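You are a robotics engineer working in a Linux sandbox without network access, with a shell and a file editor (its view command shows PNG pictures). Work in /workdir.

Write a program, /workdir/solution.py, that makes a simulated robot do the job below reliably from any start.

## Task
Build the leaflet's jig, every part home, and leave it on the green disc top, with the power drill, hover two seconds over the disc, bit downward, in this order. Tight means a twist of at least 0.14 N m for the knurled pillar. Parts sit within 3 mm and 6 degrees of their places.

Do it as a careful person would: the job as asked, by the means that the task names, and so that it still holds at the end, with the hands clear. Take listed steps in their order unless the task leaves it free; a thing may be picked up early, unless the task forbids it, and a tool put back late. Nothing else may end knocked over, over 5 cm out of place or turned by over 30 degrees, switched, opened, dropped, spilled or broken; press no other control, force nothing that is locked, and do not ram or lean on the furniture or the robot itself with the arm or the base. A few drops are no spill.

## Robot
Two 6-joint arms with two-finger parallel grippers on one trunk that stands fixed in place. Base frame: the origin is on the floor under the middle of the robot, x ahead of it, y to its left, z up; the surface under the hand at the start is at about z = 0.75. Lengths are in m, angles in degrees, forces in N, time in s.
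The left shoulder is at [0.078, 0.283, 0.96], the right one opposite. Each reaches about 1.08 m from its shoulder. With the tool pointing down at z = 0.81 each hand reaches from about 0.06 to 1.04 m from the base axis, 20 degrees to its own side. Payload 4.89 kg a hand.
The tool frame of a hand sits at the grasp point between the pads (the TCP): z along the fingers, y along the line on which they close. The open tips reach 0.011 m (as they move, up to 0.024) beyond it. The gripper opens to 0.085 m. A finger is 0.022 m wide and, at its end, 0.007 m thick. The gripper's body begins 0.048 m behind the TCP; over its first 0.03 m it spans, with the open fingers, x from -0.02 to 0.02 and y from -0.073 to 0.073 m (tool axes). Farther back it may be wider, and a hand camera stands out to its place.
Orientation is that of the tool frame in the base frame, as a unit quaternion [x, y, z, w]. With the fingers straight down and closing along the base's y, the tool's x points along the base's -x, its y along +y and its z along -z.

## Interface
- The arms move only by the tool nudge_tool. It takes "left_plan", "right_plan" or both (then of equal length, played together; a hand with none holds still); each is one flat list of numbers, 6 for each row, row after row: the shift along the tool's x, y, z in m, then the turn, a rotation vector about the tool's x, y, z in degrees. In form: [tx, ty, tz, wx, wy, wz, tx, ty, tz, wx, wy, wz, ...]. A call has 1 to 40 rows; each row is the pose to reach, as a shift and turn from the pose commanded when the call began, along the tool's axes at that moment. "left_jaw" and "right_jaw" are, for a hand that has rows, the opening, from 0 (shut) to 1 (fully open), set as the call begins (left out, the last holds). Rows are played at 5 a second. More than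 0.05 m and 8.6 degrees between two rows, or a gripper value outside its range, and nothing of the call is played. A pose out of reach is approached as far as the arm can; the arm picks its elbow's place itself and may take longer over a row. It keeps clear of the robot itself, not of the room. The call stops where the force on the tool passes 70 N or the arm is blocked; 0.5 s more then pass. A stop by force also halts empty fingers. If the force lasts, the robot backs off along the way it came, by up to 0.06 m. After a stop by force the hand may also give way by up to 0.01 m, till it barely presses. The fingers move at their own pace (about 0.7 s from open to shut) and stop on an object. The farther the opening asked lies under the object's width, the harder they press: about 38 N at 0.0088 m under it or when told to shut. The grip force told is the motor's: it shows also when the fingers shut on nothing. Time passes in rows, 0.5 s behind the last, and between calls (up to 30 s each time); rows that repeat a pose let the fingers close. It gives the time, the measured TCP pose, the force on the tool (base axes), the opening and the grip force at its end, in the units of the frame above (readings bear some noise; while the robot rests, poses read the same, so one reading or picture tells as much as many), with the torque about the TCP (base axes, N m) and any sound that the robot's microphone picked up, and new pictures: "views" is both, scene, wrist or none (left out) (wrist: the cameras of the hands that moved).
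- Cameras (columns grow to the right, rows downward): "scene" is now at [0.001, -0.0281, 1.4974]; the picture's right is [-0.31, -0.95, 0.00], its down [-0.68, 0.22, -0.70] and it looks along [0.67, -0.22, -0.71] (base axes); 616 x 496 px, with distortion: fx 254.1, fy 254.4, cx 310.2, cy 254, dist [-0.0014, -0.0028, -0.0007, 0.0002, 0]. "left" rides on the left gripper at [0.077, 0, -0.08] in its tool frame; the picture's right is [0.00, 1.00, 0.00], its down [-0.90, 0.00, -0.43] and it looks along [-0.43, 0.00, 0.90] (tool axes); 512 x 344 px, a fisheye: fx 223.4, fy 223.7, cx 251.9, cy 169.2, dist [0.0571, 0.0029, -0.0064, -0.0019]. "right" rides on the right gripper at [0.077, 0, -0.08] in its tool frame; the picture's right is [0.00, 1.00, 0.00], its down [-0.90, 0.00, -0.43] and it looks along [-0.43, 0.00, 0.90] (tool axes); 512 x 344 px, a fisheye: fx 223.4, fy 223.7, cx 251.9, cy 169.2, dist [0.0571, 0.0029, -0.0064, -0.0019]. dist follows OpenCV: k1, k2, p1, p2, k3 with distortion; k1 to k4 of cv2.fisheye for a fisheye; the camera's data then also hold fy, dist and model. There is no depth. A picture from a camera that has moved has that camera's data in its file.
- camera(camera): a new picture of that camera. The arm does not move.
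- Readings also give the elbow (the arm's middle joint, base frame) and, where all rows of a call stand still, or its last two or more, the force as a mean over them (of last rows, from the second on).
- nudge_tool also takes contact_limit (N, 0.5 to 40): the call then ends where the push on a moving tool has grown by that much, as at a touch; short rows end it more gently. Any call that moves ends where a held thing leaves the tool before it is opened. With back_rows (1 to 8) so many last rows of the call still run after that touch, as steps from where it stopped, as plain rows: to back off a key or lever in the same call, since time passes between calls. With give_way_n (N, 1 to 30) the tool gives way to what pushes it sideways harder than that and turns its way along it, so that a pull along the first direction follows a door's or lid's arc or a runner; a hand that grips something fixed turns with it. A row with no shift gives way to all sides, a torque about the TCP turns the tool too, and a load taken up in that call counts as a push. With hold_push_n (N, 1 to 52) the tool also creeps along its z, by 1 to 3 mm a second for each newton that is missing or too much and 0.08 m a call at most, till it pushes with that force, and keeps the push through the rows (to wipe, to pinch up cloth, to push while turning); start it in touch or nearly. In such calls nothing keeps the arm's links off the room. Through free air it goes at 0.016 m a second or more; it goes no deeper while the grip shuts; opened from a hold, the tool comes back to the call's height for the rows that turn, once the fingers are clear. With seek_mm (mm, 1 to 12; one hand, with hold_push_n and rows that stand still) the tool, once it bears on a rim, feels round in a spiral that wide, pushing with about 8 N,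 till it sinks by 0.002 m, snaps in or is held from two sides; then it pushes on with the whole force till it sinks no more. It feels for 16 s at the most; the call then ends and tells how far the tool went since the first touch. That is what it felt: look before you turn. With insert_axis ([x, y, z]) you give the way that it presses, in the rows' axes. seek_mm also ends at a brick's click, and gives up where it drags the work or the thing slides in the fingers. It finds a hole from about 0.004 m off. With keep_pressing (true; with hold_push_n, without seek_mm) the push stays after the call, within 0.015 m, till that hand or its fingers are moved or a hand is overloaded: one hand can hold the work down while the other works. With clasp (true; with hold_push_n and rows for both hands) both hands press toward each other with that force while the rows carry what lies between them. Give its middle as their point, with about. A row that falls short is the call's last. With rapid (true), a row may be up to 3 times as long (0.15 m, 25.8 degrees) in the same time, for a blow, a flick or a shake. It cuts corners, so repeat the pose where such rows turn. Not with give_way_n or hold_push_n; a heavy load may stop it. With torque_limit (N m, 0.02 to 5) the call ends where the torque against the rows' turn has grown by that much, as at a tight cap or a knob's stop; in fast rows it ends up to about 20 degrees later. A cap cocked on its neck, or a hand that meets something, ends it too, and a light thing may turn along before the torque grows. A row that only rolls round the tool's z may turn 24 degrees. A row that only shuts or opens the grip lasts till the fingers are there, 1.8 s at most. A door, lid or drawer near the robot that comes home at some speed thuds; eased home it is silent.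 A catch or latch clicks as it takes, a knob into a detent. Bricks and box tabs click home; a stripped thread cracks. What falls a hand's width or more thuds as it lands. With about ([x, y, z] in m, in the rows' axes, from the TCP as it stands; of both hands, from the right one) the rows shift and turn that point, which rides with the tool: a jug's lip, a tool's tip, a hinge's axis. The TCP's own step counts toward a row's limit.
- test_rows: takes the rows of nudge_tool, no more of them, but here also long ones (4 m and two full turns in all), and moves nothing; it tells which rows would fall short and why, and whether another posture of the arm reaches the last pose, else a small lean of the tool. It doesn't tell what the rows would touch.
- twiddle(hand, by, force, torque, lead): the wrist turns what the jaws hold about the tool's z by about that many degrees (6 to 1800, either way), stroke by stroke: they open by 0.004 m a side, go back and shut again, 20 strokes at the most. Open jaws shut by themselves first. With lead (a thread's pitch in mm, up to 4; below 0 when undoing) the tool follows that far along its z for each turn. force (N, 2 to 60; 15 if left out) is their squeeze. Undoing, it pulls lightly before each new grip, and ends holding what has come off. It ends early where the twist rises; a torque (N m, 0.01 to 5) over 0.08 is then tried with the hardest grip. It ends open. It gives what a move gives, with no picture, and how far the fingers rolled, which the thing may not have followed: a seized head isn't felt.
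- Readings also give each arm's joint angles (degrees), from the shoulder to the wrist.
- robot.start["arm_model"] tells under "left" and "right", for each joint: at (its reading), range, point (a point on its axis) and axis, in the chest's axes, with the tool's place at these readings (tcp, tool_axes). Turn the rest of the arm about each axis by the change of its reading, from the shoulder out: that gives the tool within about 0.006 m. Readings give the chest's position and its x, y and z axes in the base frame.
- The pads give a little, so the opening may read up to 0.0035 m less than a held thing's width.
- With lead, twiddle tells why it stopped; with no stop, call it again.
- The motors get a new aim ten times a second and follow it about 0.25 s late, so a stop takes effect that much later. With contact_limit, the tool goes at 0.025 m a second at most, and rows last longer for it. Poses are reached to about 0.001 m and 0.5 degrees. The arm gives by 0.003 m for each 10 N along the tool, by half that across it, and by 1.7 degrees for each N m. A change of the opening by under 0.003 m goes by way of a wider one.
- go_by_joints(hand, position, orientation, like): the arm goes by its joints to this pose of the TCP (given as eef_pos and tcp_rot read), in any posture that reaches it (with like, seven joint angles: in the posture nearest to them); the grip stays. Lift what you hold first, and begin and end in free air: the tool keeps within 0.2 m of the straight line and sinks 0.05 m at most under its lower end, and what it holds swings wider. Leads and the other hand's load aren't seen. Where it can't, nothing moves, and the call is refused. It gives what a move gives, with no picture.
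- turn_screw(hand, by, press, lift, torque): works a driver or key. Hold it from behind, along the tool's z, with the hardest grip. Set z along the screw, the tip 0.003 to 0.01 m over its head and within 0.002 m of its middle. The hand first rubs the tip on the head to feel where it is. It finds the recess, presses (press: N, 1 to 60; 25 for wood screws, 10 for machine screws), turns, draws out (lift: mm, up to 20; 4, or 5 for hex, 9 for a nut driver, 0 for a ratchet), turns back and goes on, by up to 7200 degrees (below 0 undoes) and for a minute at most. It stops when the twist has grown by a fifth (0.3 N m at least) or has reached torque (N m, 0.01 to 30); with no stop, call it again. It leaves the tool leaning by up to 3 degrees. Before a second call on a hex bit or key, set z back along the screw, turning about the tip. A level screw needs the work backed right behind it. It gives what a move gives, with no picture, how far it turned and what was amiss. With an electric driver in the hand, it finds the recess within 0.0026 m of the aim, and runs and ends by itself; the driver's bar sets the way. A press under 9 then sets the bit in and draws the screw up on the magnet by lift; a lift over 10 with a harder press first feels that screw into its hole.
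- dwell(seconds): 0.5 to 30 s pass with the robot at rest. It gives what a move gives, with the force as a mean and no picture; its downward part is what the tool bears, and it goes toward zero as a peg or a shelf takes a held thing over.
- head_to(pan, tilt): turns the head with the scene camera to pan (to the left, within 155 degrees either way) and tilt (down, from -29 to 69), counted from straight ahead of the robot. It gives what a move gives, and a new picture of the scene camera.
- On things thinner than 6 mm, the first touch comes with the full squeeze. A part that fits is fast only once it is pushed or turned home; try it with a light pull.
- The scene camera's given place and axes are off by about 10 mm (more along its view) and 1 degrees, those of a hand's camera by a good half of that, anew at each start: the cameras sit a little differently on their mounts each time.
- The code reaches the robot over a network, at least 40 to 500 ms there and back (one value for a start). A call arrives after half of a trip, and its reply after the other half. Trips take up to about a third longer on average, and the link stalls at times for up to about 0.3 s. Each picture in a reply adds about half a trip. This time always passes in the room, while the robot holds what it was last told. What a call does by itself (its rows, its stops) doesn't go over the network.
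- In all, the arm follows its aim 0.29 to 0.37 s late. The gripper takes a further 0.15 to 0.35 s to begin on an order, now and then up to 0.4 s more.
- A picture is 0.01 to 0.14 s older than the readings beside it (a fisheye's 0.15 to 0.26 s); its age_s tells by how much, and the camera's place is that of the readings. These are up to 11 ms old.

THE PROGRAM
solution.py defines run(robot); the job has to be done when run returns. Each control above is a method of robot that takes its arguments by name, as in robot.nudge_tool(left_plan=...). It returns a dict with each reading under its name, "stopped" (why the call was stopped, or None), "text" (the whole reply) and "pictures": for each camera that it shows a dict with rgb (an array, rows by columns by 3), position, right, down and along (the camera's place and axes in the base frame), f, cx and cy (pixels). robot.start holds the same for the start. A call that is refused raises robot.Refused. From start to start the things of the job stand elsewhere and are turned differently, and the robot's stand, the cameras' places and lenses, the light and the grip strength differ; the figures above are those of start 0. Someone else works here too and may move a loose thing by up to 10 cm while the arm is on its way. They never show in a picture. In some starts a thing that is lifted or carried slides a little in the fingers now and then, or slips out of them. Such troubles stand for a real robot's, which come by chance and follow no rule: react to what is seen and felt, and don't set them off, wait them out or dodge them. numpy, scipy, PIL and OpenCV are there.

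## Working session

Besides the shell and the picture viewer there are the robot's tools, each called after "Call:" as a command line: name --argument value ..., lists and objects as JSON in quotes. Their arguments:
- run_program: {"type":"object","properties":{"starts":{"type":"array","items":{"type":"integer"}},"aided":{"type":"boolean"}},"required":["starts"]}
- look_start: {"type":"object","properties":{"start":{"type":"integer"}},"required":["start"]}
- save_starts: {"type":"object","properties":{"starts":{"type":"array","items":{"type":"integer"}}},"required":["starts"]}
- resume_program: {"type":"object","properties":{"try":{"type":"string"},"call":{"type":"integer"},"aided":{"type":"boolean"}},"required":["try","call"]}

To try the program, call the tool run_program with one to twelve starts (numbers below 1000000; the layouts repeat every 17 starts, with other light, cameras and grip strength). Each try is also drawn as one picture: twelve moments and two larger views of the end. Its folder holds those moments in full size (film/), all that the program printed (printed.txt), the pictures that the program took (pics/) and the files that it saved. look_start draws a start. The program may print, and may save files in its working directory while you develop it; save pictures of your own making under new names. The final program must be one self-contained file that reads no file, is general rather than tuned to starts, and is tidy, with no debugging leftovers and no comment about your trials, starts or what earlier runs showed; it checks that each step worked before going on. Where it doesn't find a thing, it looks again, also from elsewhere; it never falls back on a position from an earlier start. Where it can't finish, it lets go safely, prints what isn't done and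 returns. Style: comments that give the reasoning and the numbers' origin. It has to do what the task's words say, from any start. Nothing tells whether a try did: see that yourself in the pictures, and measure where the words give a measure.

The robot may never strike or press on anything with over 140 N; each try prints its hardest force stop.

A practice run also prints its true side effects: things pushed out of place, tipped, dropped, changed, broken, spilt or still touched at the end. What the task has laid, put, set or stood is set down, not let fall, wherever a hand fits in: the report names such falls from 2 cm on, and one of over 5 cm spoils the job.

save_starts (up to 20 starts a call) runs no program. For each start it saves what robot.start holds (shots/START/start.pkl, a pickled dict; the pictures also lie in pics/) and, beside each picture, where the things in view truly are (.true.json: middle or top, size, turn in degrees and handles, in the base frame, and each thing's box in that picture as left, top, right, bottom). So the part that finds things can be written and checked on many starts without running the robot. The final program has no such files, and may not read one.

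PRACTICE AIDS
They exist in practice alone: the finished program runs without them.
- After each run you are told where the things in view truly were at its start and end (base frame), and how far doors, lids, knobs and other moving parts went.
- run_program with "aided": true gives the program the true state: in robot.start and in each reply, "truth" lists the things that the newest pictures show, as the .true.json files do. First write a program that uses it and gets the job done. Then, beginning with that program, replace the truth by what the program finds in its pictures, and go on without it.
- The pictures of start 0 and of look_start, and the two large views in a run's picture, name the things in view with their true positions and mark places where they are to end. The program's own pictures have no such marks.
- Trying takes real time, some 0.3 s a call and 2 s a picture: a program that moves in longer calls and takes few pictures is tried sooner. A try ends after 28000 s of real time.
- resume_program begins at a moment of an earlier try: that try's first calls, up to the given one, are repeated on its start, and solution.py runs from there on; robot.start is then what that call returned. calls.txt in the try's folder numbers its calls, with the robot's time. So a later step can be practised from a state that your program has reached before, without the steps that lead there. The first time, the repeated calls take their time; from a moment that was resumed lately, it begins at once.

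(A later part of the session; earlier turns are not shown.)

Call:
run_program --starts '[80,61,63,65,67,82,83,85]' --aided true

```text
start 80: the program ran to its end; ended at 913 s after 363 calls; force stops 0; side effects: none; picture: runs/033_start80/film.png
truly, at the start (base frame, m): green disc top top [0.768, -0.463, 0.997], turned 5.0 degrees; jig base middle [0.765, 0.21, 0.777], turned -90.0 degrees; jig bridge middle [0.682, 0.21, 0.776], turned -90.0 degrees; knurled pillar middle [0.503, 0.338, 0.771], turned 106.0 degrees; drill bush middle [0.605, 0.175, 0.77], turned 0.0 degrees; knurled pillar middle [0.501, 0.27, 0.771], turned -58.0 degrees; drill bush middle [0.526, 0.155, 0.762], turned 54.0 degrees; power drill middle [0.934, 0.031, 0.888], turned -176.0 degrees; round green disc middle [0.769, -0.463, 0.888], turned 5.0 degrees
truly, at the end (base frame, m): green disc top top [0.768, -0.463, 0.997], turned 5.0 degrees; jig base middle [0.759, 0.211, 0.777], turned -101.0 degrees; jig bridge middle [0.758, 0.211, 0.804], turned -101.0 degrees; knurled pillar middle [0.747, 0.151, 0.794], turned 65.0 degrees; drill bush middle [0.763, 0.233, 0.81], turned 146.0 degrees; knurled pillar middle [0.771, 0.272, 0.794], turned -27.0 degrees; drill bush middle [0.754, 0.19, 0.81], turned -154.0 degrees; power drill middle [0.934, 0.031, 0.888], turned -176.0 degrees; round green disc middle [0.769, -0.463, 0.888], turned 5.0 degrees
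truly, parts that move: drill chuck turns from 0 (shut) to 360 (open) degrees: 0 at the start, 0 to 0 on the way, 0 at the end; drill torque collar turns from 0 (shut) to 240 (open) degrees: 240 at the start, 240 to 240 on the way, 240 at the end; drill speed switch slides from 0 (shut) to 12 (open) mm: 0 at the start, 0 to 0 on the way, 0 at the end; battery release button turns from 0 (shut) to 12 (open) degrees: -0 at the start, -0 to -0 on the way, -0 at the end; drill trigger slides from 0 (shut) to 9 (open) mm: -0 at the start, -0 to -0 on the way, -0 at the end; drill direction switch slides from -5 (shut) to 5 (open) mm: 5 at the start, 5 to 5 on the way, 5 at the end
fit bush: injected drop
fit bush: injected drop
fit bush: the bush 1 slipped out of the fingers

start 61: the program ran to its end; ended at 700 s after 302 calls; force stops 0; side effects: none; picture: runs/033_start61/film.png
truly, at the start (base frame, m): green disc top top [0.764, -0.382, 0.997], turned 1.0 degrees; jig base middle [0.765, 0.26, 0.777], turned -90.0 degrees; jig bridge middle [0.682, 0.26, 0.776], turned -90.0 degrees; knurled pillar middle [0.514, 0.24, 0.771], turned 105.0 degrees; drill bush middle [0.529, 0.07, 0.762], turned -48.0 degrees; knurled pillar middle [0.605, 0.295, 0.78], turned 0.0 degrees; drill bush middle [0.505, 0.356, 0.762], turned 32.0 degrees; power drill middle [0.951, 0.043, 0.888], turned 161.0 degrees; round green disc middle [0.764, -0.382, 0.888], turned 1.0 degrees
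truly, at the end (base frame, m): green disc top top [0.764, -0.382, 0.997], turned 1.0 degrees; jig base middle [0.763, 0.26, 0.777], turned -105.0 degrees; jig bridge middle [0.763, 0.259, 0.804], turned -105.0 degrees; knurled pillar middle [0.747, 0.2, 0.794], turned 61.0 degrees; drill bush middle [0.757, 0.238, 0.81], turned 96.0 degrees; knurled pillar middle [0.78, 0.319, 0.794], turned 24.0 degrees; drill bush middle [0.769, 0.28, 0.81], turned 175.0 degrees; power drill middle [0.951, 0.043, 0.888], turned 161.0 degrees; round green disc middle [0.764, -0.382, 0.888], turned 1.0 degrees
truly, parts that move: drill chuck turns from 0 (shut) to 360 (open) degrees: 0 at the start, 0 to 0 on the way, 0 at the end; drill torque collar turns from 0 (shut) to 240 (open) degrees: 240 at the start, 240 to 240 on the way, 240 at the end; drill speed switch slides from 0 (shut) to 12 (open) mm: 0 at the start, 0 to 0 on the way, 0 at the end; drill trigger slides from 0 (shut) to 9 (open) mm: -0 at the start, -0 to -0 on the way, -0 at the end; battery release button turns from 0 (shut) to 12 (open) degrees: -0 at the start, -0 to -0 on the way, -0 at the end; drill direction switch slides from -5 (shut) to 5 (open) mm: 5 at the start, 5 to 5 on the way, 5 at the end
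fit bush: injected drop
fit bush: injected drop

start 63: the program ran to its end; ended at 680 s after 318 calls; force stops 0; side effects: none; picture: runs/033_start63/film.png
truly, at the start (base frame, m): green disc top top [0.768, -0.463, 0.997], turned 5.0 degrees; jig base middle [0.765, 0.21, 0.777], turned -90.0 degrees; jig bridge middle [0.682, 0.21, 0.776], turned -90.0 degrees; knurled pillar middle [0.503, 0.338, 0.771], turned 106.0 degrees; drill bush middle [0.605, 0.175, 0.77], turned 0.0 degrees; knurled pillar middle [0.501, 0.27, 0.771], turned -58.0 degrees; drill bush middle [0.526, 0.155, 0.762], turned 54.0 degrees; power drill middle [0.934, 0.031, 0.888], turned -176.0 degrees; round green disc middle [0.769, -0.463, 0.888], turned 5.0 degrees
truly, at the end (base frame, m): green disc top top [0.768, -0.463, 0.997], turned 5.0 degrees; jig base middle [0.769, 0.209, 0.777], turned -89.0 degrees; jig bridge middle [0.77, 0.209, 0.804], turned -89.0 degrees; knurled pillar middle [0.77, 0.147, 0.794], turned 85.0 degrees; drill bush middle [0.77, 0.231, 0.81], turned -111.0 degrees; knurled pillar middle [0.769, 0.271, 0.794], turned 35.0 degrees; drill bush middle [0.77, 0.187, 0.81], turned -23.0 degrees; power drill middle [0.934, 0.031, 0.888], turned -176.0 degrees; round green disc middle [0.769, -0.463, 0.888], turned 5.0 degrees
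truly, parts that move: drill chuck turns from 0 (shut) to 360 (open) degrees: 0 at the start, 0 to 0 on the way, 0 at the end; drill torque collar turns from 0 (shut) to 240 (open) degrees: 240 at the start, 240 to 240 on the way, 240 at the end; drill speed switch slides from 0 (shut) to 12 (open) mm: 0 at the start, 0 to 0 on the way, 0 at the end; drill trigger slides from 0 (shut) to 9 (open) mm: -0 at the start, -0 to -0 on the way, -0 at the end; battery release button turns from 0 (shut) to 12 (open) degrees: -0 at the start, -0 to -0 on the way, -0 at the end; drill direction switch slides from -5 (shut) to 5 (open) mm: 5 at the start, 5 to 5 on the way, 5 at the end
fit bush: injected drop
fit bush: injected drop

start 65: the program ran to its end; ended at 595 s after 260 calls; force stops 0; side effects: none; picture: runs/033_start65/film.png
truly, at the start (base frame, m): green disc top top [0.831, -0.414, 0.997], turned 0.0 degrees; jig base middle [0.815, 0.26, 0.777], turned -90.0 degrees; jig bridge middle [0.732, 0.26, 0.776], turned -90.0 degrees; knurled pillar middle [0.655, 0.355, 0.78], turned 0.0 degrees; drill bush middle [0.573, 0.27, 0.762], turned 156.0 degrees; knurled pillar middle [0.655, 0.295, 0.78], turned 0.0 degrees; drill bush middle [0.581, 0.127, 0.762], turned 143.0 degrees; power drill middle [0.856, 0.017, 0.888], turned 147.0 degrees; round green disc middle [0.832, -0.414, 0.888], turned 0.0 degrees; drill chuck middle [0.751, 0.085, 0.948], turned to 0.0 degrees (shut 0.0, open 360.0)
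truly, at the end (base frame, m): green disc top top [0.831, -0.414, 0.997], turned 0.0 degrees; jig base middle [0.814, 0.26, 0.777], turned -90.0 degrees; jig bridge middle [0.732, 0.26, 0.776], turned -90.0 degrees; knurled pillar middle [0.654, 0.354, 0.78], turned 0.0 degrees; drill bush middle [0.573, 0.27, 0.762], turned 156.0 degrees; knurled pillar middle [0.676, 0.183, 0.783], turned 178.0 degrees; drill bush middle [0.581, 0.127, 0.762], turned 143.0 degrees; power drill middle [0.856, 0.017, 0.888], turned 147.0 degrees; round green disc middle [0.832, -0.414, 0.888], turned 0.0 degrees
truly, parts that move: drill chuck turns from 0 (shut) to 360 (open) degrees: 0 at the start, 0 to 0 on the way, 0 at the end; drill torque collar turns from 0 (shut) to 240 (open) degrees: 240 at the start, 240 to 240 on the way, 240 at the end; drill speed switch slides from 0 (shut) to 12 (open) mm: 0 at the start, 0 to 0 on the way, 0 at the end; drill trigger slides from 0 (shut) to 9 (open) mm: -0 at the start, -0 to -0 on the way, -0 at the end; battery release button turns from 0 (shut) to 12 (open) degrees: -0 at the start, -0 to -0 on the way, -0 at the end; drill direction switch slides from -5 (shut) to 5 (open) mm: 5 at the start, 5 to 5 on the way, 5 at the end
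fit pillar: the pillar 2 slipped out of the fingers
fit pillar: the pillar 1 does not stand
fit pillar: the pillar 1 slipped out of the fingers
fit pillar: there is no room to take the fallen pillar 2
fit pillar: there is no room to take the fallen pillar 2
fit pillar: there is no room to take the fallen pillar 2
fit pillar: there is no room to take the fallen pillar 2
fit pillar: there is no room to take the fallen pillar 2
Not done: fit pillar, fit pillar, fit bridge, fit bush, fit bush, <lambda>, <lambda>

start 67: the program ran to its end; ended at 692 s after 299 calls; force stops 0; side effects: none; picture: runs/033_start67/film.png
truly, at the start (base frame, m): green disc top top [0.731, -0.406, 0.997], turned -4.0 degrees; jig base middle [0.715, 0.26, 0.777], turned -90.0 degrees; jig bridge middle [0.632, 0.26, 0.776], turned -90.0 degrees; knurled pillar middle [0.457, 0.247, 0.771], turned 10.0 degrees; drill bush middle [0.458, 0.086, 0.762], turned 87.0 degrees; knurled pillar middle [0.555, 0.295, 0.78], turned 0.0 degrees; drill bush middle [0.446, 0.295, 0.762], turned 72.0 degrees; power drill middle [0.925, 0.015, 0.888], turned 174.0 degrees; round green disc middle [0.731, -0.406, 0.888], turned -4.0 degrees
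truly, at the end (base frame, m): green disc top top [0.731, -0.406, 0.997], turned -4.0 degrees; jig base middle [0.71, 0.263, 0.777], turned -97.0 degrees; jig bridge middle [0.71, 0.264, 0.804], turned -97.0 degrees; knurled pillar middle [0.703, 0.201, 0.794], turned 33.0 degrees; drill bush middle [0.708, 0.242, 0.81], turned -164.0 degrees; knurled pillar middle [0.718, 0.325, 0.794], turned 33.0 degrees; drill bush middle [0.713, 0.285, 0.81], turned -119.0 degrees; power drill middle [0.925, 0.015, 0.888], turned 174.0 degrees; round green disc middle [0.731, -0.406, 0.888], turned -4.0 degrees
truly, parts that move: drill chuck turns from 0 (shut) to 360 (open) degrees: 0 at the start, 0 to 0 on the way, 0 at the end; drill torque collar turns from 0 (shut) to 240 (open) degrees: 240 at the start, 240 to 240 on the way, 240 at the end; drill trigger slides from 0 (shut) to 9 (open) mm: -0 at the start, -0 to -0 on the way, -0 at the end; battery release button turns from 0 (shut) to 12 (open) degrees: -0 at the start, -0 to -0 on the way, -0 at the end; drill speed switch slides from 0 (shut) to 12 (open) mm: 0 at the start, 0 to 0 on the way, 0 at the end; drill direction switch slides from -5 (shut) to 5 (open) mm: 5 at the start, 5 to 5 on the way, 5 at the end
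fit bush: injected drop
fit bush: injected drop

start 82: the program ran to its end; ended at 932 s after 415 calls; force stops 0; side effects: none; picture: runs/033_start82/film.png
truly, at the start (base frame, m): green disc top top [0.831, -0.414, 0.997], turned 0.0 degrees; jig base middle [0.815, 0.26, 0.777], turned -90.0 degrees; jig bridge middle [0.732, 0.26, 0.776], turned -90.0 degrees; knurled pillar middle [0.655, 0.355, 0.78], turned 0.0 degrees; drill bush middle [0.573, 0.27, 0.762], turned 156.0 degrees; knurled pillar middle [0.655, 0.295, 0.78], turned 0.0 degrees; drill bush middle [0.581, 0.127, 0.762], turned 143.0 degrees; power drill middle [0.856, 0.017, 0.888], turned 147.0 degrees; round green disc middle [0.832, -0.414, 0.888], turned 0.0 degrees
truly, at the end (base frame, m): green disc top top [0.831, -0.414, 0.997], turned 0.0 degrees; jig base middle [0.811, 0.262, 0.777], turned -96.0 degrees; jig bridge middle [0.811, 0.263, 0.804], turned -96.0 degrees; knurled pillar middle [0.805, 0.2, 0.794], turned -41.0 degrees; drill bush middle [0.813, 0.284, 0.81], turned 16.0 degrees; knurled pillar middle [0.818, 0.323, 0.794], turned 94.0 degrees; drill bush middle [0.809, 0.241, 0.81], turned -29.0 degrees; power drill middle [0.855, 0.016, 0.888], turned 149.0 degrees; round green disc middle [0.832, -0.414, 0.888], turned 0.0 degrees
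truly, parts that move: drill chuck turns from 0 (shut) to 360 (open) degrees: 0 at the start, -0.3 to 0 on the way, -0.3 at the end; drill torque collar turns from 0 (shut) to 240 (open) degrees: 240 at the start, 240 to 240 on the way, 240 at the end; drill speed switch slides from 0 (shut) to 12 (open) mm: 0 at the start, 0 to 0 on the way, 0 at the end; drill trigger slides from 0 (shut) to 9 (open) mm: -0 at the start, -0 to -0 on the way, -0 at the end; battery release button turns from 0 (shut) to 12 (open) degrees: -0 at the start, -0 to -0 on the way, -0 at the end; drill direction switch slides from -5 (shut) to 5 (open) mm: 5 at the start, 5 to 5 on the way, 5 at the end
fit bush: the bush 1 slipped out of the fingers
fit bush: the bush 1 slipped out of the fingers
fit bush: injected drop
fit bush: injected drop

start 83: the program ran to its end; ended at 962 s after 461 calls; force stops 0; side effects: none; picture: runs/033_start83/film.png
truly, at the start (base frame, m): green disc top top [0.757, -0.474, 0.997], turned 2.0 degrees; jig base middle [0.765, 0.21, 0.777], turned -90.0 degrees; jig bridge middle [0.682, 0.21, 0.776], turned -90.0 degrees; knurled pillar middle [0.503, 0.287, 0.771], turned 108.0 degrees; drill bush middle [0.533, 0.223, 0.762], turned 114.0 degrees; knurled pillar middle [0.605, 0.245, 0.78], turned 0.0 degrees; drill bush middle [0.501, -0.046, 0.762], turned 50.0 degrees; power drill middle [0.866, -0.059, 0.888], turned 177.0 degrees; round green disc middle [0.757, -0.474, 0.888], turned 2.0 degrees; drill chuck middle [0.741, -0.052, 0.948], turned to 0.0 degrees (shut 0.0, open 360.0)
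truly, at the end (base frame, m): green disc top top [0.757, -0.474, 0.997], turned 2.0 degrees; jig base middle [0.808, 0.152, 0.778], turned -176.0 degrees; jig bridge middle [0.679, 0.207, 0.776], turned -95.0 degrees; knurled pillar middle [0.615, 0.147, 0.791], turned 128.0 degrees; drill bush middle [0.533, 0.223, 0.762], turned 114.0 degrees; knurled pillar middle [0.872, 0.156, 0.78], turned 50.0 degrees; drill bush middle [0.501, -0.046, 0.762], turned 50.0 degrees; power drill middle [0.866, -0.059, 0.888], turned 177.0 degrees; round green disc middle [0.757, -0.474, 0.888], turned 2.0 degrees
truly, parts that move: drill chuck turns from 0 (shut) to 360 (open) degrees: 0 at the start, 0 to 0 on the way, 0 at the end; drill torque collar turns from 0 (shut) to 240 (open) degrees: 240 at the start, 240 to 240 on the way, 240 at the end; drill speed switch slides from 0 (shut) to 12 (open) mm: 0 at the start, 0 to 0 on the way, 0 at the end; drill trigger slides from 0 (shut) to 9 (open) mm: -0 at the start, -0 to -0 on the way, -0 at the end; battery release button turns from 0 (shut) to 12 (open) degrees: -0 at the start, -0 to -0 on the way, -0 at the end; drill direction switch slides from -5 (shut) to 5 (open) mm: 5 at the start, 5 to 5 on the way, 5 at the end
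fit pillar: the pillar 1 slipped out of the fingers
fit pillar: the pillar 1 slipped out of the fingers
fit pillar: the pillar 2 did not go in
fit pillar: the pillar is not down on the base
fit pillar: the left hand was stopped: stopped in row 1 (left hand): the held thing left the tool; the commanded pose is now the measured one
fit pillar: the base is no longer where it was
fit pillar: the base is no longer where it was
fit pillar: the base is not in sight
fit pillar: the base is not in sight
fit pillar: the base is not in sight
Not done: fit pillar, fit bridge, fit bush, fit bush, <lambda>, <lambda>

start 85: the program ran to its end; ended at 813 s after 372 calls; force stops 0; side effects: none; picture: runs/033_start85/film.png
truly, at the start (base frame, m): green disc top top [0.735, -0.425, 0.997], turned -1.0 degrees; jig base middle [0.715, 0.26, 0.777], turned -90.0 degrees; jig bridge middle [0.632, 0.26, 0.776], turned -90.0 degrees; knurled pillar middle [0.555, 0.355, 0.78], turned 0.0 degrees; drill bush middle [0.521, 0.032, 0.762], turned 64.0 degrees; knurled pillar middle [0.463, 0.342, 0.771], turned 148.0 degrees; drill bush middle [0.448, 0.207, 0.762], turned -125.0 degrees; power drill middle [0.861, 0.141, 0.888], turned 173.0 degrees; round green disc middle [0.736, -0.425, 0.888], turned -1.0 degrees; drill chuck middle [0.738, 0.156, 0.948], turned to 0.0 degrees (shut 0.0, open 360.0)
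truly, at the end (base frame, m): green disc top top [0.735, -0.425, 0.997], turned -1.0 degrees; jig base middle [0.701, 0.321, 0.777], turned -98.0 degrees; jig bridge middle [0.701, 0.322, 0.804], turned -98.0 degrees; knurled pillar middle [0.71, 0.383, 0.794], turned 30.0 degrees; drill bush middle [0.698, 0.3, 0.81], turned -90.0 degrees; knurled pillar middle [0.692, 0.26, 0.794], turned 109.0 degrees; drill bush middle [0.704, 0.344, 0.81], turned 60.0 degrees; power drill middle [0.861, 0.141, 0.888], turned 173.0 degrees; round green disc middle [0.736, -0.425, 0.888], turned -1.0 degrees
truly, parts that move: drill chuck turns from 0 (shut) to 360 (open) degrees: 0 at the start, 0 to 0 on the way, 0 at the end; drill torque collar turns from 0 (shut) to 240 (open) degrees: 240 at the start, 240 to 240 on the way, 240 at the end; drill speed switch slides from 0 (shut) to 12 (open) mm: 0 at the start, 0 to 0 on the way, 0 at the end; drill trigger slides from 0 (shut) to 9 (open) mm: -0 at the start, -0 to -0 on the way, -0 at the end; battery release button turns from 0 (shut) to 12 (open) degrees: -0 at the start, -0 to -0 on the way, -0 at the end; drill direction switch slides from -5 (shut) to 5 (open) mm: 5 at the start, 5 to 5 on the way, 5 at the end
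fit bridge: there is no room to grip the bridge
fit bush: injected drop
fit bush: injected drop
```

```bash
cd /workdir && cat > dev/sh.sh <<'E'
#!/bin/bash
# sh.sh RUN FROM TO: condensed log lines
f=$(ls -d /workdir/runs/$1*|sort|head -1)/log.txt
sed -n "$2,$3p" $f | sed -E 's#[a-z_]+/([a-z_]+/[a-z_]+ n=)#\1#; s#[a-z_]+/([a-z_]+/[a-z_]+ n=)#\1#; s#[a-z_]+/([a-z_]+/[a-z_]+ n=)#\1#; s/, /,/g; s/contact_limit/cl/; s/torque_limit/tl/; s/hold_push_n/push/; s/^ +//; s/(view [0-9]+) .*/\1/; s/stopped in row/row/; s/ \((left|right) hand\)//; s/the force on the tool changed by as much as was asked.*/touch/; s/; the commanded.*//; s/knurled //; s/drill bush/bush/' | { [ -z "$T" ] && sed -E 's/ T=\[[^]]*\]//' || cat; } | grep -v "${X:-travel/go\|look_at/rest\|^spot_}" | awk '/^view/{v=v" "$2; next} {if(v)printf "(v%s) ",v; v=""; print}' | cut -c1-${W:-170}
E
chmod +x dev/sh.sh; grep -n '!!!!\|====' runs/033_start65/log.txt | cut -c1-100; dev/sh.sh 033_start65 60 235
```

```text
1:==== survey () t=0.0
49:==== fit_pillar (0,) t=60.6
71:!!!! fit pillar: the pillar 2 slipped out of the fingers
180:!!!! fit pillar: the pillar 1 does not stand
253:!!!! fit pillar: the pillar 1 slipped out of the fingers
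276:!!!! fit pillar: there is no room to take the fallen pillar 2
297:!!!! fit pillar: there is no room to take the fallen pillar 2
318:!!!! fit pillar: there is no room to take the fallen pillar 2
339:!!!! fit pillar: there is no room to take the fallen pillar 2
360:!!!! fit pillar: there is no room to take the fallen pillar 2
361:==== return_drill () t=585.2
362:==== clear_hands () t=585.2
364:!!!! Not done: fit pillar, fit pillar, fit bridge, fit bush, fit bush, <lambda>, <lambda>
fit_part [0.6537,0.293,0.7775] tilt 0 az 0 [0.41,0.29] 
(v 16) score approach_part 0.25
83.7 l approach_part/go n=3  p=[0.6548,0.2927,0.8267] yaw=-59.8 lean=0.1 F=[-0.2,-0.1,-0.2] w=0.0464 g=0.1 
86.9 l feel/go n=12 {'cl': 6} p=[0.6529,0.2933,0.7956] yaw=-59.8 lean=0.1 F=[-0.1,-1.8,-0.7] w=0.0464 g=0.1 
88.9 l grasp/rest n=3 0.016 p=[0.6537,0.2932,0.7961] yaw=-59.8 lean=0.1 F=[1.0,1.2,0.4] w=0.025 g=26.7 
90.4 l carry_low/go n=3  p=[0.6529,0.2922,0.8141] yaw=-59.8 lean=0.1 F=[-0.5,-1.0,0.1] w=0.025 g=26.9 
93.6 l carry_low/go n=20 {'cl': 4} p=[0.7023,0.3004,0.8296] yaw=-32.0 lean=0.2 F=[-0.7,-0.9,0.4] w=0.0153 g=0.1 ['row 9: the held thing left the tool
95.0 l check/rest n=3  p=[0.7027,0.3008,0.8289] yaw=-32.2 lean=0.3 F=[0.0,0.2,0.3] w=0.0153 g=0.2 
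96.8 l let_go/rest n=3 0.046 p=[0.7027,0.3007,0.8289] yaw=-32.2 lean=0.3 F=[0.2,-0.2,0.1] w=0.0463 g=0.2 
!!!! fit pillar: the pillar 2 slipped out of the fingers
(v 17) TRUE jig base [0.814,0.26,0.777] yaw -90.0 tilt 0
TRUE pillar [0.654,0.354,0.78] yaw 0.0 tilt 0
TRUE pillar [0.703,0.298,0.785] yaw 47.0 tilt 68
TRUE jig board [0.739,0.26,0.76] yaw -90.0 tilt 0
match_plate [0.7303,0.2581,0.782] -90.0 [0.89,0.36,0.35,0.89]
(v 18) match_plate [0.8131,0.2582,0.784] -89.8 [0.88,0.42,0.36,0.88]
(v 19 20 21 22 23) fit_part [0.6998,0.2959,0.7823] tilt 66 az 3 [0.4,0.48] 
(v 24) score approach_part 0.26
136.9 l approach_part/go n=3  p=[0.6724,0.2944,0.8245] yaw=3.3 lean=31.7 F=[0.4,0.2,-0.6] w=0.0383 g=0.0 
140.1 l feel/go n=12 {'cl': 6} p=[0.6887,0.2958,0.7989] yaw=3.3 lean=31.7 F=[-0.7,0.7,0.3] w=0.0383 g=0.0 
142.1 l grasp/rest n=3 0.008 p=[0.6886,0.2959,0.7989] yaw=3.4 lean=31.7 F=[-0.2,-0.0,0.0] w=0.0249 g=32.0 
144.1 l carry_low/go n=4  p=[0.6886,0.2959,0.8241] yaw=3.3 lean=31.7 F=[-0.1,-0.5,-1.5] w=0.0249 g=32.0 
148.9 l carry_low/go n=20 {'cl': 4} p=[0.6823,0.2566,0.8155] yaw=-44.1 lean=0.3 F=[-0.2,0.3,-0.7] w=0.0249 g=31.2 
153.8 l carry_low/go n=20 {'cl': 4} p=[0.6563,0.1933,0.8155] yaw=-120.0 lean=1.4 F=[-0.8,0.1,0.3] w=0.0249 g=31.6 
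155.7 l carry_low/go n=6 {'cl': 4} p=[0.6582,0.1956,0.8151] yaw=-120.0 lean=8.1 F=[0.4,0.5,-0.4] w=0.0249 g=32.0 
156.9 l set_down/go n=2  p=[0.6587,0.1968,0.8146] yaw=-120.0 lean=8.0 F=[-0.9,0.2,-0.8] w=0.0249 g=31.9 
158.9 l feel/go n=10 {'cl': 3} p=[0.6591,0.1966,0.8013] yaw=-120.0 lean=8.0 F=[0.8,0.7,0.5] w=0.0249 g=32.3 ["row 7: touch
160.7 l let_go/rest n=3 0.038 p=[0.6591,0.1966,0.8013] yaw=-120.0 lean=8.0 F=[0.2,0.0,0.3] w=0.0387 g=0.1 
162.2 l stand_up/go n=4  p=[0.662,0.2033,0.8501] yaw=-120.0 lean=8.0 F=[-0.1,0.4,-0.5] w=0.0387 g=0.0 
(v 25) TRUE pillar [0.661,0.187,0.782] yaw 150.0 tilt 90
(v 26) fit_part [0.6606,0.1876,0.782] tilt 90 az -123 [0.36,0.36] 
(v 27) score approach_part 0.25
186.6 l approach_part/go n=3  p=[0.6649,0.1943,0.8311] yaw=-122.6 lean=9.9 F=[-0.3,0.5,-0.8] w=0.0378 g=0.0 
189.5 l feel/go n=11 {'cl': 6} p=[0.6628,0.1897,0.8024] yaw=-122.6 lean=9.9 F=[-0.3,0.8,-0.1] w=0.0378 g=0.0 
191.4 l grasp/rest n=3 0.008 p=[0.6627,0.1899,0.8026] yaw=-122.6 lean=9.9 F=[-0.1,0.3,0.3] w=0.0245 g=31.6 
192.9 l carry_low/go n=3  p=[0.6615,0.19,0.8164] yaw=-122.6 lean=9.9 F=[0.2,0.5,-0.5] w=0.0245 g=31.5 
196.8 l carry_low/go n=15 {'cl': 4} p=[0.6588,0.1969,0.8166] yaw=-119.7 lean=10.5 F=[-0.3,-0.3,-0.5] w=0.0245 g=31.6 
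198.0 l set_down/go n=2  p=[0.6587,0.1968,0.8166] yaw=-119.7 lean=10.5 F=[-0.3,-0.5,-1.5] w=0.0245 g=32.0 
200.1 l feel/go n=10 {'cl': 3} p=[0.659,0.1957,0.8024] yaw=-119.7 lean=10.5 F=[-0.1,0.0,0.9] w=0.0245 g=31.4 ["row 7: touch
202.0 l let_go/rest n=3 0.038 p=[0.659,0.1957,0.8024] yaw=-119.7 lean=10.5 F=[0.0,-0.1,0.0] w=0.0386 g=0.1 
203.6 l stand_up/go n=4  p=[0.6633,0.2029,0.8518] yaw=-119.7 lean=10.5 F=[0.2,0.0,-0.8] w=0.0386 g=0.1 
(v 28) TRUE pillar [0.657,0.192,0.782] yaw 150.0 tilt 90
(v 29) TRUE pillar [0.654,0.354,0.78] yaw 0.0 tilt 0
fit_part [0.6573,0.1927,0.7817] tilt 87 az -120 [0.36,0.37] 
(v 30) score approach_part 0.29
227.4 l approach_part/go n=2  p=[0.658,0.1941,0.8314] yaw=-119.9 lean=1.1 F=[0.4,-0.8,0.4] w=0.0383 g=0.0 
230.3 l feel/go n=11 {'cl': 6} p=[0.6583,0.1933,0.8017] yaw=-119.9 lean=1.1 F=[-0.2,-0.2,-0.3] w=0.0383 g=0.0 
232.1 l grasp/rest n=3 0.008 p=[0.6583,0.1933,0.8017] yaw=-119.9 lean=1.1 F=[0.1,-0.0,-0.0] w=0.0243 g=32.1 
233.6 l carry_low/go n=3  p=[0.6572,0.1937,0.8161] yaw=-119.9 lean=1.1 F=[0.4,0.2,-0.2] w=0.0243 g=31.9 
237.4 l carry_low/go n=15 {'cl': 4} p=[0.6567,0.1933,0.8158] yaw=-119.9 lean=1.4 F=[-0.4,0.2,-0.2] w=0.0243 g=32.2 
238.5 l set_down/go n=2  p=[0.6567,0.1934,0.8157] yaw=-119.9 lean=1.4 F=[0.0,-1.2,-1.1] w=0.0243 g=31.8 
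240.6 l feel/go n=10 {'cl': 3} p=[0.657,0.1934,0.8022] yaw=-119.9 lean=1.4 F=[-0.2,0.0,0.7] w=0.0243 g=31.3 ["row 7: touch
242.3 l let_go/rest n=3 0.038 p=[0.657,0.1934,0.8022] yaw=-119.9 lean=1.4 F=[0.1,-0.2,0.1] w=0.0384 g=0.1 
243.9 l stand_up/go n=4  p=[0.6552,0.1919,0.8512] yaw=-119.9 lean=1.4 F=[-1.1,0.1,-0.3] w=0.0388 g=0.1 
(v 31) TRUE pillar [0.657,0.193,0.782] yaw 150.0 tilt 90
(v 32) fit_part [0.6569,0.194,0.7823] tilt 87 az -120 [0.35,0.37] 
(v 33) score approach_part 0.28
267.8 l approach_part/go n=2  p=[0.6575,0.193,0.8318] yaw=-120.2 lean=1.4 F=[0.4,-0.6,0.3] w=0.0377 g=0.1 
270.7 l feel/go n=11 {'cl': 6} p=[0.6575,0.1955,0.8024] yaw=-120.2 lean=1.4 F=[-0.9,-0.1,0.5] w=0.0377 g=0.0 
272.5 l grasp/rest n=3 0.008 p=[0.6575,0.1955,0.8026] yaw=-120.2 lean=1.4 F=[0.4,-0.1,0.2] w=0.0243 g=31.7 
273.9 l carry_low/go n=3  p=[0.6565,0.1957,0.8159] yaw=-120.2 lean=1.4 F=[0.4,0.3,-0.7] w=0.0243 g=32.2 
277.5 l carry_low/go n=14 {'cl': 4} p=[0.6567,0.1935,0.8162] yaw=-120.3 lean=1.3 F=[0.1,-0.3,-0.6] w=0.0243 g=31.3 
278.7 l set_down/go n=2  p=[0.6569,0.1944,0.816] yaw=-120.3 lean=1.6 F=[-0.5,-0.3,-1.4] w=0.0243 g=31.3 
280.8 l feel/go n=10 {'cl': 3} p=[0.6574,0.1942,0.8029] yaw=-120.3 lean=1.9 F=[-0.3,0.2,0.2] w=0.0243 g=32.2 ["row 7: touch
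282.7 l let_go/rest n=3 0.038 p=[0.6574,0.1941,0.8029] yaw=-120.3 lean=1.9 F=[-0.0,-0.0,-0.1] w=0.0376 g=0.0 
284.2 l stand_up/go n=4  p=[0.6562,0.1922,0.8518] yaw=-120.3 lean=1.9 F=[0.2,0.3,-0.1] w=0.0376 g=0.1 
(v 34) TRUE pillar [0.657,0.194,0.782] yaw 150.0 tilt 90
(v 35) fit_part [0.6573,0.1951,0.7825] tilt 93 az -120 [0.34,0.38] 
!!!! fit pillar: the pillar 1 does not stand
(v 36) match_plate [0.7307,0.2582,0.782] -90.0 [0.9,0.35,0.36,0.9]
(v 37) match_plate [0.8133,0.2579,0.784] -89.8 [0.83,0.4,0.36,0.83]
(v 38 39 40 41 42) fit_part [0.6572,0.195,0.7815] tilt 90 az -120 [0.36,0.39] 
(v 43) score approach_part 0.28
336.6 l approach_part/go n=3  p=[0.6573,0.1956,0.8322] yaw=-119.7 lean=0.3 F=[0.6,0.4,0.5] w=0.0384 g=0.0 
339.8 l feel/go n=12 {'cl': 6} p=[0.6576,0.194,0.8021] yaw=-119.7 lean=0.3 F=[-1.8,-0.8,-0.7] w=0.0384 g=0.0 
341.5 l grasp/rest n=3 0.008 p=[0.6576,0.194,0.8021] yaw=-119.7 lean=0.3 F=[0.1,-0.0,0.2] w=0.0242 g=31.5 
343.0 l carry_low/go n=3  p=[0.6574,0.1942,0.8178] yaw=-119.7 lean=0.5 F=[0.2,0.3,-0.8] w=0.0242 g=31.9 
346.8 l carry_low/go n=15 {'cl': 4} p=[0.6568,0.1923,0.8168] yaw=-119.8 lean=0.3 F=[0.2,-0.1,-0.5] w=0.0242 g=32.2 
347.9 l set_down/go n=2  p=[0.6568,0.1923,0.8168] yaw=-119.8 lean=0.3 F=[0.9,0.0,0.0] w=0.0242 g=31.8 
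350.0 l feel/go n=10 {'cl': 3} p=[0.6573,0.1917,0.8022] yaw=-119.8 lean=0.3 F=[0.2,-0.7,1.0] w=0.0242 g=31.7 ["row 7: touch
352.0 l let_go/rest n=3 0.038 p=[0.6572,0.1917,0.8021] yaw=-119.8 lean=0.3 F=[0.1,0.0,-0.2] w=0.0381 g=0.1 
353.5 l stand_up/go n=4  p=[0.6562,0.1905,0.8524] yaw=-119.8 lean=0.3 F=[-0.2,1.0,-0.4] w=0.0388 g=0.0 
(v 44) TRUE pillar [0.657,0.192,0.782] yaw 150.0 tilt 90
(v 45) TRUE pillar [0.654,0.354,0.78] yaw 0.0 tilt 0
fit_part [0.6571,0.1922,0.782] tilt 87 az -120 [0.34,0.37] 
(v 46) score approach_part 0.30
378.5 l approach_part/go n=2  p=[0.6581,0.194,0.8319] yaw=-120.0 lean=1.6 F=[0.5,-0.1,-1.0] w=0.0373 g=0.0 
381.5 l feel/go n=11 {'cl': 6} p=[0.6563,0.1923,0.8013] yaw=-120.0 lean=1.6 F=[-0.2,0.0,-0.1] w=0.0373 g=0.0 
383.4 l grasp/rest n=3 0.008 p=[0.6562,0.1924,0.8014] yaw=-120.0 lean=1.6 F=[0.0,0.0,0.1] w=0.0248 g=31.9 
384.9 l carry_low/go n=3  p=[0.6567,0.1922,0.8148] yaw=-120.0 lean=1.7 F=[-1.1,-0.1,-0.7] w=0.0248 g=32.0 
390.5 l carry_low/go n=20 {'cl': 4} p=[0.6577,0.2573,0.8153] yaw=-120.1 lean=1.1 F=[0.9,-0.2,-0.1] w=0.0248 g=31.9 
391.9 l carry_low/go n=3 {'cl': 4} p=[0.6582,0.2572,0.815] yaw=-120.1 lean=1.1 F=[-0.6,0.6,-0.3] w=0.0248 g=31.9 
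393.1 l set_down/go n=2  p=[0.6579,0.2562,0.8156] yaw=-120.1 lean=1.1 F=[0.4,0.3,0.1] w=0.0248 g=32.1 
395.2 l feel/go n=10 {'cl': 3} p=[0.6577,0.2564,0.8014] yaw=-120.1 lean=1.1 F=[0.2,-0.1,0.5] w=0.0248 g=31.9 ["row 7: touch
396.9 l let_go/rest n=3 0.037 p=[0.6577,0.2563,0.8014] yaw=-120.1 lean=1.4 F=[0.2,0.0,0.1] w=0.038 g=0.2 
398.5 l stand_up/go n=4  p=[0.6563,0.2544,0.8513] yaw=-120.1 lean=1.5 F=[-0.4,-0.9,-0.8] w=0.038 g=0.0 
```

```bash
cd /workdir && dev/sh.sh 033_start65 235 298; grep -n "spot_parts" runs/033_start65/log.txt | cut -c1-150 | tail -6
```

```text
(v 47) TRUE pillar [0.659,0.257,0.782] yaw 150.0 tilt 90
(v 48) fit_part [0.6589,0.2584,0.7819] tilt 90 az -120 [0.33,0.36] 
(v 49) score approach_part 0.31
419.9 l approach_part/go n=2  p=[0.641,0.228,0.8173] yaw=-119.8 lean=45.2 F=[0.2,0.1,0.5] w=0.0382 g=0.0 
422.9 l feel/go n=11 {'cl': 6} p=[0.6516,0.2458,0.7967] yaw=-119.8 lean=45.2 F=[0.4,0.3,-0.3] w=0.0382 g=0.0 
424.8 l grasp/rest n=3 0.008 p=[0.6517,0.2467,0.7957] yaw=-119.8 lean=45.2 F=[-0.2,0.1,-0.0] w=0.0248 g=31.7 
426.6 l carry_low/go n=3  p=[0.6514,0.2458,0.8104] yaw=-119.8 lean=45.2 F=[0.0,0.1,-0.8] w=0.0248 g=32.2 
431.4 l carry_low/go n=20 {'cl': 4} p=[0.6588,0.2348,0.8151] yaw=-88.7 lean=0.3 F=[-0.2,0.1,-0.9] w=0.0248 g=32.1 
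436.5 l carry_low/go n=20 {'cl': 4} p=[0.6529,0.1946,0.8129] yaw=-29.9 lean=18.5 F=[0.7,0.2,0.3] w=0.0075 g=0.0 ['row 20: the held thing left the tool
437.9 l check/rest n=3  p=[0.6529,0.1946,0.8128] yaw=-29.9 lean=18.4 F=[0.2,0.1,-0.2] w=0.0075 g=0.0 
439.7 l let_go/rest n=3 0.038 p=[0.6529,0.1946,0.8128] yaw=-29.9 lean=18.4 F=[-0.0,-0.2,0.2] w=0.0372 g=0.1 
!!!! fit pillar: the pillar 1 slipped out of the fingers
(v 50) TRUE pillar [0.676,0.183,0.783] yaw 178.0 tilt 115
match_plate [0.7305,0.2579,0.782] -90.1 [0.89,0.34,0.38,0.89]
(v 51) match_plate [0.8132,0.2583,0.784] -89.8 [0.8,0.41,0.36,0.81]
(v 52 53 54 55 56) fit_part [0.6727,0.182,0.7823] tilt 122 az -27 [0.21,0.31] 
!!!! fit pillar: there is no room to take the fallen pillar 2
(v 57) match_plate [0.7302,0.2581,0.782] -90.1 [0.89,0.35,0.36,0.9]
(v 58) match_plate [0.8134,0.2583,0.784] -89.8 [0.86,0.41,0.35,0.84]
(v 59 60 61 62 63) fit_part [0.6724,0.182,0.783] tilt 122 az -27 [0.19,0.34] 
!!!! fit pillar: there is no room to take the fallen pillar 2
311:      spot_parts [[0.65, 0.351], [0.671, 0.183], [0.602, 0.359], [0.557, 0.36]] 
312:      spot_parts [[0.571, 0.269], [0.578, 0.126]] 
332:      spot_parts [[0.651, 0.352], [0.672, 0.184], [0.603, 0.358], [0.558, 0.359]] 
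333:      spot_parts [[0.571, 0.268], [0.579, 0.125]] 
353:      spot_parts [[0.651, 0.351], [0.67, 0.183], [0.603, 0.357], [0.561, 0.359]] 
354:      spot_parts [[0.571, 0.267], [0.579, 0.126]] 
```

```bash
cd /workdir && grep -n '!!!!\|====' runs/033_start83/log.txt | cut -c1-100; X='travel/go\|look_at/rest\|^spot_\|^score\|approach_part' dev/sh.sh 033_start83 49 110
```

```text
1:==== survey () t=0.0
48:==== fit_pillar (0,) t=58.3
70:!!!! fit pillar: the pillar 1 slipped out of the fingers
102:!!!! fit pillar: the pillar 1 slipped out of the fingers
226:==== fit_pillar (3,) t=376.3
259:!!!! fit pillar: the pillar 2 did not go in
329:!!!! fit pillar: the pillar is not down on the base
407:!!!! fit pillar: the left hand was stopped: stopped in row 1 (left hand): the held thing left th
453:!!!! fit pillar: the base is no longer where it was
550:!!!! fit pillar: the base is no longer where it was
585:!!!! fit pillar: the base is not in sight
610:!!!! fit pillar: the base is not in sight
632:!!!! fit pillar: the base is not in sight
633:==== return_drill () t=957.7
634:==== clear_hands () t=957.7
636:!!!! Not done: fit pillar, fit bridge, fit bush, fit bush, <lambda>, <lambda>
(v 12) match_plate [0.6835,0.2097,0.782] -90.0 [0.89,0.33,0.38,0.89]
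(v 13) TRUE leaflet [1.214,0.197,0.883] yaw -89.0 tilt 0
match_plate [0.7663,0.2102,0.784] -90.0 [0.87,0.4,0.39,0.87]
(v 14 15) fit_part [0.606,0.2448,0.7775] tilt 0 az 0 [0.49,0.3] 
(v 16) 85.9 l feel/go n=12 {'cl': 6} p=[0.6071,0.2433,0.7966] yaw=-0.1 lean=0.2 F=[0.5,0.0,0.2] w=0.0467 g=0.1 
88.0 l grasp/rest n=3 0.016 p=[0.6072,0.2436,0.7968] yaw=-0.1 lean=0.3 F=[0.0,1.0,0.2] w=0.0247 g=27.3 
89.6 l carry_low/go n=3  p=[0.6073,0.2443,0.8153] yaw=-0.1 lean=0.2 F=[-0.4,-0.3,0.3] w=0.0152 g=0.1 
90.5 l check/rest n=3  p=[0.6073,0.2443,0.8151] yaw=-0.1 lean=0.2 F=[-0.4,0.3,-0.5] w=0.0152 g=0.0 ['row 1: the held thing left the tool
92.5 l let_go/rest n=3 0.047 p=[0.6073,0.2443,0.8151] yaw=-0.1 lean=0.2 F=[0.1,-0.0,-0.0] w=0.0464 g=0.0 
!!!! fit pillar: the pillar 1 slipped out of the fingers
(v 17) match_plate [0.6832,0.2097,0.782] -90.0 [0.86,0.31,0.38,0.87]
(v 18) match_plate [0.7663,0.2101,0.784] -90.0 [0.88,0.41,0.37,0.88]
(v 19 20 21 22 23) fit_part [0.606,0.246,0.7775] tilt 0 az 0 [0.48,0.3] 
(v 24) 130.1 l feel/go n=11 {'cl': 6} p=[0.6061,0.2455,0.7965] yaw=-0.1 lean=0.2 F=[-0.2,0.8,-0.1] w=0.0465 g=0.0 
132.1 l grasp/rest n=3 0.016 p=[0.6061,0.2455,0.7966] yaw=-0.1 lean=0.2 F=[0.1,-0.0,-0.0] w=0.0248 g=27.4 
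133.7 l carry_low/go n=3  p=[0.6065,0.2454,0.8152] yaw=-0.1 lean=0.1 F=[-0.4,-0.4,-1.5] w=0.0248 g=27.3 
137.8 l carry_low/go n=20 {'cl': 4} p=[0.6729,0.2559,0.8296] yaw=12.6 lean=0.3 F=[0.5,0.5,0.2] w=0.0152 g=0.1 ['row 10: the held thing left the tool
139.2 l check/rest n=3  p=[0.6729,0.256,0.8297] yaw=12.6 lean=0.2 F=[-0.0,0.1,-0.0] w=0.0152 g=0.1 
141.0 l let_go/rest n=3 0.046 p=[0.6729,0.256,0.8297] yaw=12.6 lean=0.2 F=[0.0,0.0,0.1] w=0.0463 g=0.1 
!!!! fit pillar: the pillar 1 slipped out of the fingers
(v 25) TRUE pillar [0.621,0.255,0.783] yaw 146.0 tilt 116
match_plate [0.6836,0.2097,0.782] -90.2 [0.93,0.33,0.38,0.93]
(v 26) match_plate [0.7663,0.2099,0.784] -90.0 [0.88,0.42,0.38,0.88]
```

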